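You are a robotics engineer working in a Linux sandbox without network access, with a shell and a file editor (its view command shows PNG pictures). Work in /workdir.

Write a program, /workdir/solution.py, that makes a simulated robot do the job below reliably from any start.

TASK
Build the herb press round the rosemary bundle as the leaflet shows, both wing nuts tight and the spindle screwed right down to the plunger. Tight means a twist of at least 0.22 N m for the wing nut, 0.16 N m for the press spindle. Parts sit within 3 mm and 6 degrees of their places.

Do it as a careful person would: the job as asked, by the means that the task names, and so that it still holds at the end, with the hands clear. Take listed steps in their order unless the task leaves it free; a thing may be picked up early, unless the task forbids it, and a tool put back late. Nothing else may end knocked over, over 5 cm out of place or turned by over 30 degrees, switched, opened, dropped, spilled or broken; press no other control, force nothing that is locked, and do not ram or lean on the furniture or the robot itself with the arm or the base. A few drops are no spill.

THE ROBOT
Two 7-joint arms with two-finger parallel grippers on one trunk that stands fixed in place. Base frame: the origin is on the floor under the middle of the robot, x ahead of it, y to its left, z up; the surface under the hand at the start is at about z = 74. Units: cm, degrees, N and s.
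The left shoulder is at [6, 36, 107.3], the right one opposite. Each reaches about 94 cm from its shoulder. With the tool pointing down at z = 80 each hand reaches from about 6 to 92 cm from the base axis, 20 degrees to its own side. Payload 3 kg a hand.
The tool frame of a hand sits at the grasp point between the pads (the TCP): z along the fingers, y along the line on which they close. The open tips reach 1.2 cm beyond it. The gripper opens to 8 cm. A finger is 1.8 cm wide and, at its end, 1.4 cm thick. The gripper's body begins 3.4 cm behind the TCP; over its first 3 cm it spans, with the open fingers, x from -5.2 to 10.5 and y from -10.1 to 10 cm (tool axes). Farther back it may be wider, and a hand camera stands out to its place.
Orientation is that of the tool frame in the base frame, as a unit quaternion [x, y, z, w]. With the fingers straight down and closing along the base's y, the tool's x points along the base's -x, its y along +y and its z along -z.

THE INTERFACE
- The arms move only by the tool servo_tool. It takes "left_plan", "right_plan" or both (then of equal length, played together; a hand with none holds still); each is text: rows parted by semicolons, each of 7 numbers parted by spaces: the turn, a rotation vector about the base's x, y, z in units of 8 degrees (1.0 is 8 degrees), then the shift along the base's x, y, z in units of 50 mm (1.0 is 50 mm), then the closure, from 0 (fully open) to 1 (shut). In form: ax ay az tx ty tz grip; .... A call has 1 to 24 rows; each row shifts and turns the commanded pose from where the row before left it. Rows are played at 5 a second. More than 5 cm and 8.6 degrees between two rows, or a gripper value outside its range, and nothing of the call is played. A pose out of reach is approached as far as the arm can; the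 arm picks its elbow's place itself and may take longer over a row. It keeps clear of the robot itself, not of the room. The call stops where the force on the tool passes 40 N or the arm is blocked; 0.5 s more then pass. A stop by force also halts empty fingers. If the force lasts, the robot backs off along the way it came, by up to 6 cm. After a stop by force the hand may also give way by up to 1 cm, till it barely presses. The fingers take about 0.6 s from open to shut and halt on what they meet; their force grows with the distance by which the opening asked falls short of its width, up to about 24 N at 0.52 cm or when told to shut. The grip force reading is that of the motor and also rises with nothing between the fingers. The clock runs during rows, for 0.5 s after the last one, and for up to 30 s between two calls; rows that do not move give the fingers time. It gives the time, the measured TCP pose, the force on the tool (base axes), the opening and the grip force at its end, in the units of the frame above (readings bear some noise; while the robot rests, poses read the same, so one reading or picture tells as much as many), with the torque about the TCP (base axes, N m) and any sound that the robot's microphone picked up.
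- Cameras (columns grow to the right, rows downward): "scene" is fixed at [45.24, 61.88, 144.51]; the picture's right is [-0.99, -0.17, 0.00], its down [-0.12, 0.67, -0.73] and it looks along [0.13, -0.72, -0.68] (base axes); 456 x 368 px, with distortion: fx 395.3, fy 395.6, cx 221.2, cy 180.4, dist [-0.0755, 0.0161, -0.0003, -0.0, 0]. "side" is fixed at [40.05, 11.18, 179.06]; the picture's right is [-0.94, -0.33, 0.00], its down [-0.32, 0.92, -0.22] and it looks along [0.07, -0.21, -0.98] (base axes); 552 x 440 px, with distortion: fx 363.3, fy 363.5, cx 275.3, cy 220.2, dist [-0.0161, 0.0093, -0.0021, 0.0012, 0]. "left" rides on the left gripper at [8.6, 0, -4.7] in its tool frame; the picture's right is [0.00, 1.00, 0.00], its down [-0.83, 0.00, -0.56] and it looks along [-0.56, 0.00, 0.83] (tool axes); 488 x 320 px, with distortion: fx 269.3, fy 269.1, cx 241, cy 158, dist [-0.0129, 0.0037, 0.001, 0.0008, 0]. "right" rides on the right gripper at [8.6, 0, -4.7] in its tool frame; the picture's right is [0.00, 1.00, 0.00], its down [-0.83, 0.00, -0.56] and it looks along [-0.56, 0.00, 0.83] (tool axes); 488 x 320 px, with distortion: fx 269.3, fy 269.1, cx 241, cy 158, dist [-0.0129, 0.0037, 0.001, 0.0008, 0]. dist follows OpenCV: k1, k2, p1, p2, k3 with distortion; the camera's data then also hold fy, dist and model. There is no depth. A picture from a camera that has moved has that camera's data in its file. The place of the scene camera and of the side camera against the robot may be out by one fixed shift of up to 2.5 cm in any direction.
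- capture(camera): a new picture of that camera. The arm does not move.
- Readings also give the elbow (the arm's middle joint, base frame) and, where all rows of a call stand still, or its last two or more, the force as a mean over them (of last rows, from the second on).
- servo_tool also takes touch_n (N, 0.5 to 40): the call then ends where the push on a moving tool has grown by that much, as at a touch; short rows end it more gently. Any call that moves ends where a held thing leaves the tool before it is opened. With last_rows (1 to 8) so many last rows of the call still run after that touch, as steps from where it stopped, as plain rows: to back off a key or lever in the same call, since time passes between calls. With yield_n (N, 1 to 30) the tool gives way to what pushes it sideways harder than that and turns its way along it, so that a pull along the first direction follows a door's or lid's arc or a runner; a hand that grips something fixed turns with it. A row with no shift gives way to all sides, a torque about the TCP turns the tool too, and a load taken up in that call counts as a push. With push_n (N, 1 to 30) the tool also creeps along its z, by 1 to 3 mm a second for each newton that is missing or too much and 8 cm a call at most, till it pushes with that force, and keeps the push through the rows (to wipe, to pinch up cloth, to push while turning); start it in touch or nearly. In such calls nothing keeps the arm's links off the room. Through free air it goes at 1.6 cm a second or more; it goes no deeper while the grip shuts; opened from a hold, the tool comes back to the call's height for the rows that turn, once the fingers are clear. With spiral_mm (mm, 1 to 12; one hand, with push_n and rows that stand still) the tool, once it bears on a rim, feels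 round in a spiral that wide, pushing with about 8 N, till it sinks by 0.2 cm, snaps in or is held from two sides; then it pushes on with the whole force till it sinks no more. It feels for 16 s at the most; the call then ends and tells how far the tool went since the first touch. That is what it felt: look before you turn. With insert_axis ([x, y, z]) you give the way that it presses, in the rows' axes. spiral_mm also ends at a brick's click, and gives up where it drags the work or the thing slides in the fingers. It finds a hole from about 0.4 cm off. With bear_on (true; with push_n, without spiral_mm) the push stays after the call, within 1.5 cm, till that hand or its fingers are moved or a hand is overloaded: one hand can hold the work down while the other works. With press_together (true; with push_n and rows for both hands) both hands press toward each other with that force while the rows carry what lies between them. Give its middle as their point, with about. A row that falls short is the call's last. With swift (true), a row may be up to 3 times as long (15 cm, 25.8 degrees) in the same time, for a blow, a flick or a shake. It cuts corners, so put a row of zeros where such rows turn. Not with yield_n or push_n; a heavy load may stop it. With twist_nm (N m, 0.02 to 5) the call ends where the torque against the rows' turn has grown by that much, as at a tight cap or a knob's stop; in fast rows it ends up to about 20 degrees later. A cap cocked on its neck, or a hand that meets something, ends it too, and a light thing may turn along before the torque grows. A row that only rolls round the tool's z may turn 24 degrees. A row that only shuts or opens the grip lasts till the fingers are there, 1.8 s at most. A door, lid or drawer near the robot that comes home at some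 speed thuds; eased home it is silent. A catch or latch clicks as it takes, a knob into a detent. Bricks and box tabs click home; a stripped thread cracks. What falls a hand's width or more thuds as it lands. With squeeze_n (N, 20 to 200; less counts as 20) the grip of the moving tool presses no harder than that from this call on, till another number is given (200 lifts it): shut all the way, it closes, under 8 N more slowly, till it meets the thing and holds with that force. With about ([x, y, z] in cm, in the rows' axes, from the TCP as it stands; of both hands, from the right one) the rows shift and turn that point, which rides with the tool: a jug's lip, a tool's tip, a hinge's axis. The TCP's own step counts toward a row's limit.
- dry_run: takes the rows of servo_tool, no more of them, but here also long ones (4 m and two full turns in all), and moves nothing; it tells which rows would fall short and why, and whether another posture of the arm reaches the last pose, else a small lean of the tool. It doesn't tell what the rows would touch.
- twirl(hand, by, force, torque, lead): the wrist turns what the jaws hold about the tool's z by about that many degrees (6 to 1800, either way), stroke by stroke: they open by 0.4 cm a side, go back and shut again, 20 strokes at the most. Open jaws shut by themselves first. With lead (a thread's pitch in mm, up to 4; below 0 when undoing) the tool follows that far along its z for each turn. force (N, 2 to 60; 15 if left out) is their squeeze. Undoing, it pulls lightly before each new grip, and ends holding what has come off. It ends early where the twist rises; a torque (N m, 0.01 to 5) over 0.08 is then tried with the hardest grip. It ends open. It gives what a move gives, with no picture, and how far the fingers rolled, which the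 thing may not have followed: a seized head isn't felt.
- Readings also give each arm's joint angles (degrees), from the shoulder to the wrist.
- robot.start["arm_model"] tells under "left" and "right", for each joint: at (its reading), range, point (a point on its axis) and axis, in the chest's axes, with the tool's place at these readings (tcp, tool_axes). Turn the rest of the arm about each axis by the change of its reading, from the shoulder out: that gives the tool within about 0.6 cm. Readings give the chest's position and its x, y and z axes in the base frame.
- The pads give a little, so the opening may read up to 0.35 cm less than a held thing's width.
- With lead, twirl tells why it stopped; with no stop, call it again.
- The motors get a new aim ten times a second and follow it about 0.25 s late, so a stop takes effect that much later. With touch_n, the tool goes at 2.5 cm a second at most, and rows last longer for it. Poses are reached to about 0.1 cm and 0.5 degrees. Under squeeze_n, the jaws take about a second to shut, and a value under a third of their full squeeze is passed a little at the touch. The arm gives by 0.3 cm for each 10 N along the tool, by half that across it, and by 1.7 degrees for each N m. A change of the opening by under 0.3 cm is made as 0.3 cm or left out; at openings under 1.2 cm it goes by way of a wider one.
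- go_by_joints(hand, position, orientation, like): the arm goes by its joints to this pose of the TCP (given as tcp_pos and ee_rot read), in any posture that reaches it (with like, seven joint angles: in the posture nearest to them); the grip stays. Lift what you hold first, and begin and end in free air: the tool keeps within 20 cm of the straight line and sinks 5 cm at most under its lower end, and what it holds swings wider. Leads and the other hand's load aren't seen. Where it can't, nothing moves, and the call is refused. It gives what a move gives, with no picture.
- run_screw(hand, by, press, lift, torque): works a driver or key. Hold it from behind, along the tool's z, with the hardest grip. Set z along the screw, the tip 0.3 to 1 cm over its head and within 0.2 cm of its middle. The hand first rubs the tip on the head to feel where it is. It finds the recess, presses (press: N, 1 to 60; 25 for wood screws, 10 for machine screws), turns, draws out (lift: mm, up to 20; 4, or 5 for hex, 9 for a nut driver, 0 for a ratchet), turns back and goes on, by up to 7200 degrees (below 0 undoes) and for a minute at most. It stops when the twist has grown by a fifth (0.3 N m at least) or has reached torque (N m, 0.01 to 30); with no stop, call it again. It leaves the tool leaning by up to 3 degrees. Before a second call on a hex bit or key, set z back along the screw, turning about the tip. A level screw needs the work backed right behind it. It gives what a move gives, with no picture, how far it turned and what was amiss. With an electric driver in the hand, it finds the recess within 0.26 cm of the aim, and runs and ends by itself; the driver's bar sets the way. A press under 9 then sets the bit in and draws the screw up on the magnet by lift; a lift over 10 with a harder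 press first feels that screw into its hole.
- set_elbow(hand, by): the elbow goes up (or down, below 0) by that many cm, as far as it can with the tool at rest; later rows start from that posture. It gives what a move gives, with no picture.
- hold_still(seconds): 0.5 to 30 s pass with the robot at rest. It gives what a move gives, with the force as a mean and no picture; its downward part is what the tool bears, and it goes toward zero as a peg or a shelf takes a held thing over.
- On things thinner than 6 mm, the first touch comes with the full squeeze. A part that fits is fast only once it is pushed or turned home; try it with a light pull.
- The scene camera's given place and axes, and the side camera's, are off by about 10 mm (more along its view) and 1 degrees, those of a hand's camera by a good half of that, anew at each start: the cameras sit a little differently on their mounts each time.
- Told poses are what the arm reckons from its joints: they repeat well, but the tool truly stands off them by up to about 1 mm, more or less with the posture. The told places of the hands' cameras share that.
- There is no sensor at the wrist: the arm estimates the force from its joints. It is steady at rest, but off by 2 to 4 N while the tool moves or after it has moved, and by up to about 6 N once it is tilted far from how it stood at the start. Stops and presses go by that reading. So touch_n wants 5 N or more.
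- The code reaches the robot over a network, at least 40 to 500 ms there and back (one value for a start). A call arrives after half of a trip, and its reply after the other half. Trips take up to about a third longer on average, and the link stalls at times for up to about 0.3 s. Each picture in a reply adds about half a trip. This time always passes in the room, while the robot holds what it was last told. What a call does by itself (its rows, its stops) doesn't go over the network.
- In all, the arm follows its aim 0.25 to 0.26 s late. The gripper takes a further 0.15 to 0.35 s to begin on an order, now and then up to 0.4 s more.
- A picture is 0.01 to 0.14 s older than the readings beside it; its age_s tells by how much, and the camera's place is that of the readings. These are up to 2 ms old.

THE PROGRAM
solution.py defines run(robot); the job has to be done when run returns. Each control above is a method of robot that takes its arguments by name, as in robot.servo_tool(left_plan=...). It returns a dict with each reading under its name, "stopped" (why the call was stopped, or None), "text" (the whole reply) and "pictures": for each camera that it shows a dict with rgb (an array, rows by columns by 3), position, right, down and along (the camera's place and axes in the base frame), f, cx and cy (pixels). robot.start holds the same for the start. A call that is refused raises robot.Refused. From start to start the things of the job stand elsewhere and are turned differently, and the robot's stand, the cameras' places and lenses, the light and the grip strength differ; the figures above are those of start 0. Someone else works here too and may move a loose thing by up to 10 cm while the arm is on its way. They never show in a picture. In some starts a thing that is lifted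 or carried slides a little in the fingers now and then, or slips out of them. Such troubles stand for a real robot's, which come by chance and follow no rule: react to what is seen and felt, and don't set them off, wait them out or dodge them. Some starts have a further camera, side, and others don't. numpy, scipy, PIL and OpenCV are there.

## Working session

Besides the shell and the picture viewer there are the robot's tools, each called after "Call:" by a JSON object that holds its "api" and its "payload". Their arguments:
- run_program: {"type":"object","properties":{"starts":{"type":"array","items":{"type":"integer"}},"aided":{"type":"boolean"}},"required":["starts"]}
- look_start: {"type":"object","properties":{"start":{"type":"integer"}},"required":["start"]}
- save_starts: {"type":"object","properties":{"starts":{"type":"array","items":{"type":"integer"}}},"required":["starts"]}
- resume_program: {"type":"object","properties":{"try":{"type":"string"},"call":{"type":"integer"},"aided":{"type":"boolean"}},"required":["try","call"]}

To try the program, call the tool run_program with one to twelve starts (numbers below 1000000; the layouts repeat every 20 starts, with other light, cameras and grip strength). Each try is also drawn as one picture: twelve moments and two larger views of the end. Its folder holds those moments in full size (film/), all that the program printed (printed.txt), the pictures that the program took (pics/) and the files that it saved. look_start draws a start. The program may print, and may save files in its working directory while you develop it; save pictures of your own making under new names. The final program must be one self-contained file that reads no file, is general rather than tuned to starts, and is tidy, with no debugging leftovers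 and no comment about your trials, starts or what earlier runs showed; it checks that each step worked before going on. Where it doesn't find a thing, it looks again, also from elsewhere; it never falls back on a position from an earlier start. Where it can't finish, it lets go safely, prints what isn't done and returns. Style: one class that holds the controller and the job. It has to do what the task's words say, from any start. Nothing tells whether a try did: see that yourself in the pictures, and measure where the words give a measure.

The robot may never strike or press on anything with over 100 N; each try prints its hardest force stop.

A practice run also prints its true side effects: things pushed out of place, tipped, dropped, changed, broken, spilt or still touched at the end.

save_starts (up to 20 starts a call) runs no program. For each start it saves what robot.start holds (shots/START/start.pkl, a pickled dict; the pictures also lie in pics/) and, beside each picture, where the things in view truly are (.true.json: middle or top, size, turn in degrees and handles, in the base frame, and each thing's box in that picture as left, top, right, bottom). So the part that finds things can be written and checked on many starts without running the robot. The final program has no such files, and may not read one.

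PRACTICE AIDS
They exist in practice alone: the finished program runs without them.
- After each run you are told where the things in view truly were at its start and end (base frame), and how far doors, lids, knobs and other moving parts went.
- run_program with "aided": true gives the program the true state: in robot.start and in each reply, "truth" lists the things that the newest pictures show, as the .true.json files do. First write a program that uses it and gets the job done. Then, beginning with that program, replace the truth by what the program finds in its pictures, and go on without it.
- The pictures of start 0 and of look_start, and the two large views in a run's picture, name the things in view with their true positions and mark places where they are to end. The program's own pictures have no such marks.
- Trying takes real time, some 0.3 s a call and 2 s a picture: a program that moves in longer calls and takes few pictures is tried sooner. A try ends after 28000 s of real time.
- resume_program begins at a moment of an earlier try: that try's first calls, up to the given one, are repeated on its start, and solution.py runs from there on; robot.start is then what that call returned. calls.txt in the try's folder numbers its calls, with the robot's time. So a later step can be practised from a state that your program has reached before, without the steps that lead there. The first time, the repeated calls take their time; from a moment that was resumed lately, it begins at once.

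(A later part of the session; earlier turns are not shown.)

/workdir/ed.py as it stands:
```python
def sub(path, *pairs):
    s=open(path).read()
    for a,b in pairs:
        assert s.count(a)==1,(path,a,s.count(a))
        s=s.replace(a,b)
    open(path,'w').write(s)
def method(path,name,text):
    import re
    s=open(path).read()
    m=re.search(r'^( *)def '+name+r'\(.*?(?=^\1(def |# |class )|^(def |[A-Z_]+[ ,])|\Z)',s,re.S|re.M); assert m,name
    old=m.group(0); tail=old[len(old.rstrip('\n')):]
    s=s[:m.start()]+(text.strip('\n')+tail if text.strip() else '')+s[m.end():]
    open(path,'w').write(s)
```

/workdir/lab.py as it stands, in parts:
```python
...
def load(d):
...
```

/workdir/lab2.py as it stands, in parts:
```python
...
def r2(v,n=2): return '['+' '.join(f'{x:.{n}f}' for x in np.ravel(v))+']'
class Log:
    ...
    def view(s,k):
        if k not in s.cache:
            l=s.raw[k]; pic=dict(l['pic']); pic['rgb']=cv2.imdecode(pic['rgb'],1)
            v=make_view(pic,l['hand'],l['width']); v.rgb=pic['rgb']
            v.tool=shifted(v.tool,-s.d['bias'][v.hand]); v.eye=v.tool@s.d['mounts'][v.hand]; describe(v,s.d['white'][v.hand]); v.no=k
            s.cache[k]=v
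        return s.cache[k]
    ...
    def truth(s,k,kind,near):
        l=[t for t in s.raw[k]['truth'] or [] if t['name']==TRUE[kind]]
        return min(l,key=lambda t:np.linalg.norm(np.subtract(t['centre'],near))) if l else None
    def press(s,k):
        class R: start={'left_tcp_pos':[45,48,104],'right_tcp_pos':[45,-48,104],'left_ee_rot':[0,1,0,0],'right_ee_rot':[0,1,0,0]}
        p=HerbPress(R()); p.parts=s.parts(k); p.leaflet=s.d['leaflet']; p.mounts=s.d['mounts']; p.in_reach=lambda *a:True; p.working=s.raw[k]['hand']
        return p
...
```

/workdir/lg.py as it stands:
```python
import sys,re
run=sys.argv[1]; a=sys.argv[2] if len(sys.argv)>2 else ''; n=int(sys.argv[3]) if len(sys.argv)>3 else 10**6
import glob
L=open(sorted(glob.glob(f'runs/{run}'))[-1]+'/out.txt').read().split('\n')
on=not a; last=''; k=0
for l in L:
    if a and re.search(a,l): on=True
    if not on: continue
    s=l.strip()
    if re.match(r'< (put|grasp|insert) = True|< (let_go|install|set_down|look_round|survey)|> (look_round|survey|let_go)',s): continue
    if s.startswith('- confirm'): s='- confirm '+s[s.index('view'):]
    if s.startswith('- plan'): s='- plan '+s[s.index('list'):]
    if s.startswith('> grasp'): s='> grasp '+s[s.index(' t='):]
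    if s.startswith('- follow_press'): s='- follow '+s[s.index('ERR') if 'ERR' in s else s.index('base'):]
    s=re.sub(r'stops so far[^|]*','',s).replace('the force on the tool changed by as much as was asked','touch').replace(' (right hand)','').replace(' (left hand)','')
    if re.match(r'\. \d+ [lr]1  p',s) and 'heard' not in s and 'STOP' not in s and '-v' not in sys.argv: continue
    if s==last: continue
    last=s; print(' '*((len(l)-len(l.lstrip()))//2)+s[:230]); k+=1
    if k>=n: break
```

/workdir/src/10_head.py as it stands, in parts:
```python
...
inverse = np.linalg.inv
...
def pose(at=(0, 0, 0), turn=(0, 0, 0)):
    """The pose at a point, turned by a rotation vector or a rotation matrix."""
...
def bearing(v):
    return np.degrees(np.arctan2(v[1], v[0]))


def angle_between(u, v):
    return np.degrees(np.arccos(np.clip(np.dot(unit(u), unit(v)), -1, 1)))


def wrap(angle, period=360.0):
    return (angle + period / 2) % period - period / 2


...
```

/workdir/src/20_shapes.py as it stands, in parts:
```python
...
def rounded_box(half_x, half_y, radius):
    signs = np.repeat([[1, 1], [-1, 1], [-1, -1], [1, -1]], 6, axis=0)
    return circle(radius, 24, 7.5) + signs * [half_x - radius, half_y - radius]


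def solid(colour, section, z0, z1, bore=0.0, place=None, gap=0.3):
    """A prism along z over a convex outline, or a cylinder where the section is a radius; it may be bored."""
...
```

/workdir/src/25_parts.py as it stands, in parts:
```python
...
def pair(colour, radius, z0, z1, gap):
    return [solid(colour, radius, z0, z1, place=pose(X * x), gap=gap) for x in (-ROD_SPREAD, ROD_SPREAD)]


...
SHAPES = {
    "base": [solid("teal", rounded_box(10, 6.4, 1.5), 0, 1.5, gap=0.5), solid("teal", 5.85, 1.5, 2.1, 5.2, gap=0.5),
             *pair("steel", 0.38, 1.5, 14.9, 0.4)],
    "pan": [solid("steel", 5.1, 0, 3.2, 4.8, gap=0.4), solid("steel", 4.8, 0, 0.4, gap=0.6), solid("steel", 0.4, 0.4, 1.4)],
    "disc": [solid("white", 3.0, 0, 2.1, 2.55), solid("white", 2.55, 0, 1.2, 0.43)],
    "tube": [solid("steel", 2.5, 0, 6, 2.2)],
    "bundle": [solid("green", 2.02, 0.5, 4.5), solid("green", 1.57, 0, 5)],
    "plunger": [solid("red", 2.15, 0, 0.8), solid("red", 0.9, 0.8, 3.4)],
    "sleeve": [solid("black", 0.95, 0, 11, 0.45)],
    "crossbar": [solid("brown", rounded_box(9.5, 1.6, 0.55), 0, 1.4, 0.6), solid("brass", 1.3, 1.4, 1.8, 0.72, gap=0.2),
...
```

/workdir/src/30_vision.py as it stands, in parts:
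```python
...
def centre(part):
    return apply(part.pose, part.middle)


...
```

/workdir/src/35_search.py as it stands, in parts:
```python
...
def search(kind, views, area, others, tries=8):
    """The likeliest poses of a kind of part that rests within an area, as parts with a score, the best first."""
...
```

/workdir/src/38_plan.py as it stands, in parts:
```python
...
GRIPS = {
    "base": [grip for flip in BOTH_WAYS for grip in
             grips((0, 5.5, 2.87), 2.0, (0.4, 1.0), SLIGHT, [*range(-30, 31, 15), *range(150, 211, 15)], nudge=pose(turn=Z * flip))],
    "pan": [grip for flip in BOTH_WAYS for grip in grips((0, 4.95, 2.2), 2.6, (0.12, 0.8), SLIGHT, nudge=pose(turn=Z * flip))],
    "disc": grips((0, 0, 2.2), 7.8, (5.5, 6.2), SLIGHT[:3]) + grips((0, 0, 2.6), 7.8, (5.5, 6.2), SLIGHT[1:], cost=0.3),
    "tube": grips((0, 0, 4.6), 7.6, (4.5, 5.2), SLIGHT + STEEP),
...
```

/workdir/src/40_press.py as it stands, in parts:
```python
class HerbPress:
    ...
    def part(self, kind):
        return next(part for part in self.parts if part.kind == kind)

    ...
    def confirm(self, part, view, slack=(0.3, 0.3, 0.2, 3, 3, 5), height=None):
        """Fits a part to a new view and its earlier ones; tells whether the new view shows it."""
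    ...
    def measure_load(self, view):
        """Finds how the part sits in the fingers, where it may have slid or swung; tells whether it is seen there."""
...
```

```bash
cd /workdir && python - <<'E'
from ed import *
sub('src/25_parts.py',
 ('solid("teal", rounded_box(10, 6.4, 1.5), 0, 1.5, gap=0.5), solid("teal", 5.85, 1.5, 2.1, 5.2, gap=0.5)','solid("teal", rounded_box(10, 6.4, 1.5), 0, 1.45, gap=0.5), solid("teal", 5.8, 1.45, 2.25, 5.17, gap=0.5)'),
 ('pair("steel", 0.38, 1.5, 14.9, 0.4)','pair("steel", 0.4, 1.45, 14.9, 0.4)'),
 ('solid("steel", 2.5, 0, 6, 2.2)','solid("steel", 2.5, 0, 6, 2.23)'),
 ('[solid("red", 2.15, 0, 0.8), solid("red", 0.9, 0.8, 3.4)]','[solid("red", 2.12, 0, 0.78), solid("red", 0.88, 0.78, 3.4)]'),
 ('solid("black", 0.95, 0, 11, 0.45)','solid("black", 0.93, 0, 11, 0.57)'))
E
ls runs | tail -20; cat dev/exp7.py | head -60; python lg.py '*_start5002' 'spindle.*on crossbar' 24 -v | cut -c1-220;  python lg.py '*_start5011' 'spindle.*on crossbar' 24 -v | cut -c1-220
```

```text
018_start110
018_start112
018_start113
018_start116
018_start117
018_start119
019_start101
019_start103
019_start107
019_start108
019_start109
019_start110
019_start112
019_start113
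019_start117
019_start119
019_start5002
019_start5011
020_start0
020_start5


START = int((re.findall(r'start(\d+)', os.getcwd()) or ['0'])[-1])
if START >= 5000:
    _places = HerbPress.places
    KEEP = (5, 6, 7, 10)
    ORDER = tuple(ORDER[k] for k in KEEP)
    HerbPress.places = lambda self: [_places(self)[k] for k in KEEP]
    _let_go = HerbPress.let_go
    def truth_line(self, hand):
        self.snap(hand)
        s, b = LOG.truth['press spindle'][0], LOG.truth['wooden crossbar'][0]
        return f"spindle-bar {r2(np.subtract(s['centre'], b['centre']), 1)} tilt {s['tilt']} bar {b['centre']}"
    def let_go(self, target):
        if target.thread is SPINDLE_THREAD:
            hand = self.load.hand
            T0 = goal_pose(target, 0) @ inverse(self.load.held)
            T0 = shifted(self.aim[hand], Z * (T0[2, 3] - self.aim[hand][2, 3]))
            u = unit(T0[:3, 2] * [1, 1, 0]); v = np.cross(Z, u)
            P('EXP nominal', r2(T0[:3, 3]), 'z now', self.measured(hand)[2, 3], truth_line(self, hand))
            def above(a, b, h):
                self.move(hand, shifted(self.aim[hand], Z * (T0[2, 3] + 0.9 - self.aim[hand][2, 3])), 0.5)
                self.move(hand, shifted(T0, a * u + b * v + 0.9 * Z), 0.3)
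                self.move(hand, shifted(T0, a * u + b * v + h * Z), 0.3)
            for a, b in [(0, 0), (.15, 0), (.25, 0), (.35, 0), (.5, 0), (-.2, 0), (-.35, 0), (0, .15), (0, .25), (0, .35), (0, -.25)]:
                above(a, b, 0.5)
                self.move(hand, shifted(T0, a * u + b * v - 0.5 * Z), 0.06, touch_n=6)
                P('EXP touch', a, b, r2(self.measured(hand)[:3, 3] - T0[:3, 3]), truth_line(self, hand))
                if not self.holding(): return
            for a, b in [(0, 0), (.3, 0), (0, .35), (-.3, -.25)]:
                above(a, b, 0.4)
                r = self.call('servo_tool', **{f'{hand}_plan': plan_text([self.aim[hand]] * 4, self.closure[hand])}, push_n=8, spiral_mm=5, insert_axis=[0, 0, -1])
                self.aim[hand] = self.measured(hand)
                P('EXP spiral', a, b, r2(self.measured(hand)[:3, 3] - T0[:3, 3]), truth_line(self, hand), self.now['time_s'], [l for l in r['text'].split('\n') if not re.match(r'(time_s|left_|right_|chest|truth)', l)])
                if not self.holding(): return
            a, b = (0.25, 0) if START % 2 else (0, 0.25)
            above(a, b, 0.5)
            self.move(hand, shifted(T0, a * u + b * v - 0.5 * Z), 0.06, touch_n=6)
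            P('EXP last', a, b, truth_line(self, hand))
            _let_go(self, target)
            P('EXP released', truth_line(self, hand))
            raise RuntimeError('experiment over')
        _let_go(self, target)
    HerbPress.let_go = let_go
> install spindle [72.23 -31.38 75.92] tilt 83.0 sc 0.85 ERR [-0.17 -0.38 0.02] ttilt 82 yaw 80/127 on crossbar [0.0 0.0 1.6] t=196.3 n=87 r=694
 - plan list44 = way(r [72.7 -31.4 76.0] lean 7 roll 125 str 57 glean 90 at [0.0 0.0 4.6] cost 2.6)
 > grasp  t=196.3 n=89 r=699
  - confirm view28 = True spindle [72.29 -31.26 75.86] tilt 82.4 sc 0.85 ERR [-0.11 -0.26 -0.04] ttilt 82 yaw 80/127 rate 0.71
  . 93 r1  p=[72.82, -31.27, 80.35] F=[-1.4, -0.5, -0.8] M=0.0 w=3.62 g=0.0 q7=-133.8
  . 94 r9 {'touch_n': 9} p=[72.78, -31.29, 75.91] F=[-1.3, -0.8, -0.5] M=0.09 w=3.62 g=0.1 q7=-132.5
  . 95 r1 {'squeeze_n': 200} p=[72.78, -31.28, 75.92] F=[-1.7, -0.7, -0.5] M=0.02 w=1.06 g=28.4 q7=-132.5
 - measure_load view29 = True spindle [72.11 -31.19 81.70] tilt 78.1 sc 0.85 ERR [-0.19 0.11 -0.20] ttilt 82 yaw 75/126 held [-4.75 -0.18 0.42] ax [1.00 0.03 -0.08] x [0.06 -0.83 0.55] 0.96 []
 > put on crossbar [0.0 0.0 1.6] t=215.6 n=97 r=728
  - measure_load view30 = True spindle [59.21 6.92 94.95] tilt 0.2 sc 0.85 ERR [0.11 -0.08 -0.25] ttilt 4 yaw 3/118 held [-4.75 -0.18 0.42] ax [1.00 0.03 -0.08] x [0.06 -0.83 0.55] 1.04 []
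  - follow ERR [-0.02 -0.03 -0.05] ttilt 0 yaw 18/-162 fit 0.73
  . 101 r1  p=[59.18, 6.85, 95.71] F=[-1.3, -0.7, -1.8] M=0.24 w=1.06 g=28.1 q7=-50.4
  > insert right [59.10 6.88 92.97] on crossbar [0.0 0.0 1.6] [0.00 0.00 0.00] t=224.8 n=101 r=744
   . 102 r5 {'touch_n': 8} p=[59.15, 6.89, 93.78] F=[-0.6, -0.8, -1.6] M=0.22 w=1.06 g=28.0 q7=-49.5
    . 103 r9 {'touch_n': 6} p=[59.17, 6.91, 92.94] F=[-2.3, -0.6, -1.0] M=0.39 w=1.06 g=27.7 q7=-49.1 STOP stopped in row 9: touch;
   - lower right 92.57 = None left 0.37
 EXP nominal [59.10 6.88 92.97] z now 92.94 spindle-bar [-0.2 0.1 5.0] tilt 4 bar [59.3, 6.9, 87.5]
 . 106 r1  p=[59.17, 6.91, 93.83] F=[-1.5, -1.3, -2.5] M=-0.13 w=1.06 g=28.2 q7=-49.5
 . 108 r17 {'touch_n': 6} p=[59.18, 6.94, 92.94] F=[-1.0, -1.0, 0.0] M=0.31 w=1.06 g=27.9 q7=-49.0 STOP stopped in row 13: touch;
 EXP touch 0 0 [0.08 0.06 -0.03] spindle-bar [-0.1 0.1 5.0] tilt 4 bar [59.2, 6.9, 87.5]
 . 111 r1  p=[59.2, 6.72, 93.8] F=[-1.8, -0.4, -2.4] M=0.25 w=1.06 g=28.2 q7=-48.9
 . 113 r17 {'touch_n': 6} p=[59.18, 6.75, 92.81] F=[-0.4, -2.2, 0.7] M=0.16 w=1.06 g=27.8 q7=-48.4 STOP stopped in row 15: touch;
 EXP touch 0.15 0 [0.08 -0.13 -0.16] spindle-bar [0.0 -0.1 4.9] tilt 4 bar [59.2, 6.9, 87.5]
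 . 116 r1  p=[59.22, 6.59, 93.86] F=[-1.2, 0.1, -2.1] M=0.02 w=1.06 g=28.4 q7=-48.7
> install spindle [69.61 -35.36 76.39] tilt 75.4 sc 0.96 ERR [-0.09 -0.06 -0.01] ttilt 75 yaw 99/118 on crossbar [0.0 0.0 1.6] t=176.6 n=87 r=624
 - plan list23 = None
 - plan list23 = way(r [70.1 -35.3 77.0] lean 0 roll -34 str 56 glean -75 at [-0.5 0.0 4.7] cost 3.0)
 > grasp  t=176.6 n=88 r=626
  - confirm view28 = True spindle [69.62 -35.35 76.42] tilt 75.4 sc 0.96 ERR [-0.08 -0.05 0.02] ttilt 75 yaw 99/118 rate 0.94
  . 91 r1  p=[70.08, -35.23, 81.51] F=[0.8, 0.8, 0.8] M=-0.11 w=3.57 g=0.1 q7=12.0
  . 92 r9 {'touch_n': 9} p=[70.05, -35.27, 77.05] F=[-0.4, 0.1, 1.7] M=-0.13 w=3.57 g=0.0 q7=13.2
  . 93 r1 {'squeeze_n': 200} p=[70.05, -35.29, 77.05] F=[-0.4, -0.2, 1.6] M=-0.12 w=1.08 g=27.7 q7=13.2
 - measure_load view29 = True spindle [69.59 -35.46 83.11] tilt 75.3 sc 0.96 ERR [-0.11 -0.06 0.81] ttilt 75 yaw 99/118 held [4.48 -0.06 0.96] ax [-0.97 0.01 -0.26] x [-0.04 0.98 0.18] 0.85 []
 > set_down t=189.7 n=95 r=645
  > put on right board [7.5 10.5 0.8] t=189.7 n=95 r=645
   . 97 r11  p=[70.61, -37.13, 81.95] F=[0.3, -0.5, 0.5] M=-0.11 w=0.0 g=21.8 q7=64.1 STOP stopped in row 10: the held thing left the tool; the commanded pose is now the measured one
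  < put = False
 > find spindle [70.27 -36.80 81.95] tilt 75.3 sc 0.00 ERR [-0.93 -3.60 5.55] ttilt 75 yaw 39/35 t=193.7 n=98 r=655
  > look_closer spindle [70.27 -36.80 81.95] tilt 75.3 sc 0.00 ERR [-0.93 -3.60 5.55] ttilt 75 yaw 39/35 list13 t=193.7 n=98 r=655
   - follow ERR [0.06 0.23 -0.05] ttilt 0 yaw 91/-89 fit 0.70
  < look_closer = spindle [72.04 -34.45 76.94] tilt 71.5 sc 0.46 ERR [0.74 -1.25 0.54] ttilt 75 yaw 26/35
  > look_closer spindle [71.12 -33.29 76.24] tilt 73.6 sc 0.86 ERR [-0.18 -0.09 -0.16] ttilt 75 yaw 53/35 list13 t=217.4 n=110 r=697
   - follow ERR [-0.01 0.35 -0.05] ttilt 0 yaw 91/-89 fit 0.76
  < look_closer = spindle [71.12 -33.30 76.30] tilt 74.4 sc 0.74 ERR [-0.18 -0.10 -0.10] ttilt 75 yaw 54/35
 < find = None spindle [71.12 -33.30 76.30] tilt 74.4 sc 1.00 ERR [-0.18 -0.10 -0.10] ttilt 75 yaw 54/35
 - plan list44 = way(r [71.5 -33.6 76.9] lean 1 roll 88 str 57 glean 75 at [0.5 0.0 4.7] cost 2.8)
 > grasp  t=231.4 n=118 r=727
  - confirm view40 = True spindle [71.15 -33.20 76.37] tilt 74.0 sc 1.00 ERR [-0.15 -0.00 -0.03] ttilt 75 yaw 54/35 rate 0.96
```

```bash
cd /workdir && cat > t37.py <<'E'
from lab2 import *
def e(L,k,q):
    t=L.truth(k,q.kind,centre(q)); return f"{r2(centre(q)-t['centre'])} tilt {angle_between(q.pose[:3,2],Z):.1f}/{t['tilt']} yaw {wrap(bearing(q.pose[:,0])-t['yaw'],180):.0f}" if t else '-'
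for run in sys.argv[1:]:
  for d in sorted(glob.glob('runs/'+run)):
    if not os.path.exists(d+'/log.pkl'): continue
    L=Log(os.path.basename(d)); print(d)
    if len(L.raw)<17: continue
    p=L.press(16); old=p.part('spindle'); m=centre(p.part('right board'))[:2]
    t0=time.time(); q=search('spindle',[L.view(k) for k in range(16)],(m-18,m+18),[x for x in p.parts if x.kind not in('spindle','nut')])[0]
    ks=[k for k in range(16) if L.truth(k,'spindle',centre(q))]
    print('  survey %.2f'%q.score,e(L,ks[0],q),'| old',e(L,ks[0],old),'%.0f s'%(time.time()-t0))
    H=[k for k,r in enumerate(L.raw) if r['held'] and r['held'][0]=='spindle']
    if not H: continue
    k=H[0]; p=L.press(k-1); old=p.part('spindle'); old.pose=q.pose; old.views=q.views; q=old
    ok=p.confirm(q,L.view(k-1)); print('  confirm',ok,e(L,k-1,q))
    tool=L.press(k).part('spindle').pose@inverse(L.raw[k]['held'][1])
    p.load=Record(part=q,hand='right',grip=GRIPS['spindle'][1],held=inverse(tool)@q.pose)
    while k in H and k<H[0]+3:
        v=L.view(k); q.pose=v.tool@p.load.held; ok=p.measure_load(v); print('  held',ok,e(L,k,q),r2(p.load.held[:3,3])); k+=1
E
time python t37.py '019_*' '018_start106' '018_start116'
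```

```text
runs/019_start101
  survey 0.79 [-0.14 -0.06 0.07] tilt 74.3/75 yaw -15 | old [0.10 0.01 0.01] tilt 74.3/75 yaw -19 15 s
runs/019_start103
  survey 0.81 [-0.05 0.12 -0.08] tilt 75.0/75 yaw 21 | old [0.16 0.09 0.14] tilt 79.2/75 yaw 19 5 s
runs/019_start107
  survey 0.83 [0.07 -0.06 -0.07] tilt 76.6/75 yaw -16 | old [-0.08 -0.08 -0.07] tilt 77.7/75 yaw -17 5 s
runs/019_start108
  survey 0.71 [0.01 -0.09 0.08] tilt 77.8/75 yaw -14 | old [-0.09 -0.07 -0.04] tilt 75.9/75 yaw -0 15 s
  confirm True [-0.00 0.05 -0.00] tilt 75.0/75 yaw -18
  held True [0.06 0.02 0.03] tilt 75.0/75 yaw -18 [7.02 0.10 2.25]
  held True [0.04 0.07 0.05] tilt 74.9/75 yaw -17 [7.02 0.10 2.25]
runs/019_start109
  survey 0.78 [-0.30 0.03 -0.03] tilt 75.7/75 yaw 81 | old [-0.25 -0.09 -0.02] tilt 76.4/75 yaw 81 16 s
  confirm False [-1.10 0.13 -0.03] tilt 75.7/75 yaw 21
  held False [-1.00 0.15 0.02] tilt 75.9/75 yaw 22 [-4.41 -0.52 1.53]
  held False [-0.94 -0.39 -0.00] tilt 7.4/1 yaw 32 [-4.41 -0.52 1.53]
runs/019_start110
  survey 0.83 [0.04 -0.02 -0.05] tilt 75.2/75 yaw 81 | old [-0.14 0.01 -0.01] tilt 76.7/75 yaw 83 5 s
runs/019_start112
  survey 0.82 [0.02 -0.18 0.01] tilt 69.7/69 yaw 50 | old [-0.11 -0.20 0.08] tilt 68.8/69 yaw 52 4 s
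  confirm True [-0.06 -0.10 0.02] tilt 69.1/68 yaw 47
  held True [-0.12 -0.00 0.06] tilt 69.0/69 yaw 45 [-4.46 -0.15 0.41]
  held True [-0.10 -0.17 -0.08] tilt 1.4/1 yaw 59 [-4.46 -0.15 0.41]
runs/019_start113
  survey 0.82 [-0.07 -0.02 -0.18] tilt 74.2/75 yaw 19 | old [-0.01 0.07 -0.11] tilt 74.3/75 yaw 19 6 s
  confirm True [-0.05 -0.05 -0.20] tilt 74.2/75 yaw 19
  held True [-0.07 -0.04 -0.19] tilt 74.4/75 yaw 20 [-4.46 0.07 0.37]
  held True [0.09 -0.11 -0.07] tilt 1.3/2 yaw 60 [-4.46 0.07 0.37]
runs/019_start117
  survey 0.78 [-0.16 -0.03 -0.07] tilt 75.1/75 yaw -79 | old [-0.10 0.10 -0.05] tilt 75.4/75 yaw -80 18 s
  confirm False [-1.56 -0.23 -0.07] tilt 75.1/75 yaw -14
  held False [-1.48 -0.18 -0.02] tilt 75.4/75 yaw -16 [-4.49 0.65 1.78]
  held False [1.34 0.74 -0.20] tilt 12.5/0 yaw -10 [-4.49 0.65 1.78]
runs/019_start119
  survey 0.83 [0.03 -0.09 -0.11] tilt 81.9/82 yaw -25 | old [0.02 0.07 -0.42] tilt 77.4/82 yaw -21 6 s
runs/019_start5002
  survey 0.85 [-0.07 -0.02 0.03] tilt 82.2/82 yaw 85 | old [-0.17 -0.08 0.02] tilt 83.0/82 yaw 86 6 s
  confirm True [-0.00 -0.23 -0.09] tilt 81.3/82 yaw -49
  held True [-0.02 0.06 -0.11] tilt 81.2/82 yaw -49 [-4.58 -0.12 0.13]
  held True [0.06 -0.05 -0.07] tilt 3.1/4 yaw 64 [-4.58 -0.12 0.13]
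  held True [0.09 -0.03 -0.08] tilt 3.0/4 yaw 64 [-4.58 -0.12 0.13]
runs/019_start5011
  survey 0.87 [0.04 -0.01 0.00] tilt 74.8/75 yaw -20 | old [-0.09 -0.06 -0.01] tilt 75.4/75 yaw -19 6 s
  confirm True [0.02 0.01 0.05] tilt 74.9/75 yaw -20
  held True [0.06 -0.00 0.32] tilt 74.8/75 yaw -19 [4.30 -0.03 1.49]
  held False [-0.80 -3.71 5.06] tilt 74.9/75 yaw 4 [4.30 -0.03 1.49]
runs/018_start106
  survey 0.75 [0.02 -0.08 -0.04] tilt 74.6/75 yaw -80 | old [0.04 0.03 -0.08] tilt 75.4/75 yaw 83 18 s
  confirm False [-0.38 -0.48 0.06] tilt 74.6/75 yaw -36
  held False [-0.41 -0.36 0.05] tilt 74.5/77 yaw -34 [-2.28 0.41 0.61]
  held False [0.04 -0.49 0.12] tilt 1.5/1 yaw -47 [-2.28 0.41 0.61]
runs/018_start116
  survey 0.76 [0.07 -0.17 0.01] tilt 76.0/75 yaw -20 | old [-0.05 -0.19 -0.03] tilt 76.1/75 yaw -21 18 s
  confirm True [-0.02 -0.07 0.04] tilt 75.6/75 yaw -21
  held True [0.04 -0.02 0.04] tilt 75.9/75 yaw -21 [7.03 -0.08 2.19]
  held True [0.04 -0.13 0.05] tilt 75.5/75 yaw -22 [7.03 -0.08 2.19]
real	2m28.876s
user	2m28.521s
sys	0m0.400s
```

```bash
cd /workdir && grep -h EXP runs/019_start5002/out.txt runs/019_start5011/out.txt | cut -c1-420 | sed 's/hardest press[^|]*//'
```

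```text
  EXP nominal [59.10 6.88 92.97] z now 92.94 spindle-bar [-0.2 0.1 5.0] tilt 4 bar [59.3, 6.9, 87.5]
  EXP touch 0 0 [0.08 0.06 -0.03] spindle-bar [-0.1 0.1 5.0] tilt 4 bar [59.2, 6.9, 87.5]
  EXP touch 0.15 0 [0.08 -0.13 -0.16] spindle-bar [0.0 -0.1 4.9] tilt 4 bar [59.2, 6.9, 87.5]
  EXP touch 0.25 0 [0.16 -0.29 -0.16] spindle-bar [0.0 -0.3 4.9] tilt 4 bar [59.2, 6.9, 87.5]
  EXP touch 0.35 0 [0.16 -0.18 -0.19] spindle-bar [0.0 -0.1 4.7] tilt 1 bar [59.2, 6.8, 87.6]
  EXP touch 0.5 0 [0.27 -0.28 -0.03] spindle-bar [0.1 -0.2 4.8] tilt 3 bar [59.2, 6.8, 87.7]
  EXP touch -0.2 0 [-0.17 0.27 -0.10] spindle-bar [-0.1 0.3 4.8] tilt 4 bar [59.1, 6.8, 87.6]
  EXP touch -0.35 0 [-0.50 0.29 0.01] spindle-bar [-0.7 0.2 5.0] tilt 4 bar [59.3, 6.9, 87.5]
  EXP touch 0 0.15 [0.17 0.10 -0.12] spindle-bar [0.0 0.0 4.9] tilt 4 bar [59.3, 6.9, 87.5]
  EXP touch 0 0.25 [0.18 0.14 -0.11] spindle-bar [0.0 0.1 4.9] tilt 4 bar [59.3, 6.9, 87.5]
  EXP touch 0 0.35 [0.21 0.25 -0.12] spindle-bar [0.1 0.2 4.9] tilt 4 bar [59.3, 6.9, 87.5]
  EXP touch 0 -0.25 [-0.12 -0.19 -0.02] spindle-bar [-0.3 -0.3 5.0] tilt 4 bar [59.3, 6.9, 87.5]
  EXP spiral 0 0 [-0.08 0.58 -0.29] spindle-bar [-0.1 0.5 4.7] tilt 6 bar [59.2, 6.9, 87.6] 351.2 ["right joints allow a turn about the tool's z of: [160.0, -160.0]", 'the right tool went since the first touch: [-0.13, 0.51, -0.11]']
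  EXP spiral 0.3 0 [0.02 0.21 -0.44] spindle-bar [-0.1 0.2 4.8] tilt 3 bar [59.2, 6.9, 87.5] 374.3 ["right joints allow a turn about the tool's z of: [160.0, -160.0]", 'the right tool went since the first touch: [-0.14, 0.35, -0.14]']
  EXP spiral 0 0.35 [-0.16 0.63 -0.54] spindle-bar [-0.2 0.6 4.7] tilt 7 bar [59.2, 6.9, 87.6] 397.0 ["right joints allow a turn about the tool's z of: [160.0, -160.0]", 'the right tool went since the first touch: [-0.37, 0.45, -0.12]']
  EXP spiral -0.3 -0.25 [0.01 0.48 -0.54] spindle-bar [-0.2 0.5 4.7] tilt 6 bar [59.3, 6.9, 87.6] 408.5 ["right joints allow a turn about the tool's z of: [170.0, -150.0]", 'the right tool went since the first touch: [0.24, 0.32, -0.24]', 'stopped in row 3 (right hand): it sank and bears again, or is held from two sides; the commanded pose is now the measured one']
  EXP last 0 0.25 spindle-bar [0.0 0.2 4.7] tilt 3 bar [59.3, 6.9, 87.7]
  EXP released spindle-bar [0.0 0.0 4.8] tilt 0 bar [59.2, 6.8, 87.5]
  EXP nominal [63.26 3.38 92.96] z now 93.03 spindle-bar [-0.2 0.4 5.0] tilt 5 bar [63.9, 2.7, 87.5]
  EXP touch 0 0 [0.06 -0.00 0.07] spindle-bar [-0.1 0.4 5.0] tilt 5 bar [63.9, 2.7, 87.5]
  EXP touch 0.15 0 [0.06 -0.13 0.06] spindle-bar [-0.1 0.3 5.0] tilt 5 bar [63.9, 2.7, 87.5]
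  EXP touch 0.25 0 [0.32 -0.07 0.04] spindle-bar [0.1 0.2 5.0] tilt 6 bar [63.9, 2.8, 87.5]
  EXP touch 0.35 0 [0.28 -0.20 -0.16] spindle-bar [0.2 0.0 4.8] tilt 2 bar [63.8, 2.9, 87.5]
  EXP touch 0.5 0 [0.41 -0.26 -0.11] spindle-bar [0.2 0.1 4.7] tilt 2 bar [63.9, 2.8, 87.6]
  EXP touch -0.2 0 [-0.05 -0.04 0.20] spindle-bar [-0.1 0.2 4.8] tilt 3 bar [63.8, 2.9, 87.9]
  EXP touch -0.35 0 [-0.31 0.17 0.54] spindle-bar [-0.4 0.4 4.8] tilt 6 bar [63.8, 2.9, 88.2]
  EXP touch 0 0.15 [-0.09 0.11 0.45] spindle-bar [-0.2 0.3 4.8] tilt 5 bar [63.8, 2.9, 88.1]
  EXP touch 0 0.25 [0.12 0.10 0.35] spindle-bar [-0.1 0.3 4.8] tilt 4 bar [63.9, 2.9, 88.0]
  EXP touch 0 0.35 [0.22 0.67 0.06] spindle-bar [0.0 1.0 5.0] tilt 3 bar [63.9, 2.8, 87.5]
  EXP touch 0 -0.25 [-0.13 -0.28 -0.10] spindle-bar [-0.3 0.0 4.9] tilt 3 bar [63.9, 2.8, 87.5]
  EXP spiral 0 0 [-0.03 -0.37 -0.21] spindle-bar [-0.1 0.0 4.8] tilt 1 bar [63.8, 2.7, 87.5] 352.5 ["right joints allow a turn about the tool's z of: [160.0, -160.0]", 'the right tool went since the first touch: [0.0, -0.38, -0.1]', 'stopped in row 3 (right hand): it sank and bears again, or is held from two sides; the commanded pose is now the measured one']
  EXP spiral 0.3 0 [-0.01 -0.21 -0.31] spindle-bar [-0.1 0.0 4.8] tilt 0 bar [63.8, 2.9, 87.5] 374.4 ["right joints allow a turn about the tool's z of: [160.0, -160.0]", 'the right tool went since the first touch: [-0.3, 0.0, -0.1]']
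  EXP spiral 0 0.35 [-0.07 -0.39 -0.27] spindle-bar [-0.1 0.0 4.8] tilt 2 bar [63.8, 2.7, 87.5] 387.3 ["right joints allow a turn about the tool's z of: [160.0, -160.0]", 'the right tool went since the first touch: [-0.23, -0.49, -0.47]', 'stopped in row 3 (right hand): it sank and bears again, or is held from two sides; the commanded pose is now the measured one']
  EXP spiral -0.3 -0.25 [-0.02 -0.39 -0.32] spindle-bar [-0.1 0.0 4.8] tilt 0 bar [63.8, 2.7, 87.5] 399.5 ["right joints allow a turn about the tool's z of: [160.0, -160.0]", 'the right tool went since the first touch: [0.16, -0.22, -0.19]', 'stopped in row 3 (right hand): it sank and bears again, or is held from two sides; the commanded pose is now the measured one']
  EXP last 0.25 0 spindle-bar [0.1 0.0 4.8] tilt 1 bar [63.9, 2.9, 87.5]
  EXP released spindle-bar [0.0 0.0 4.8] tilt 0 bar [63.9, 2.9, 87.5]
```

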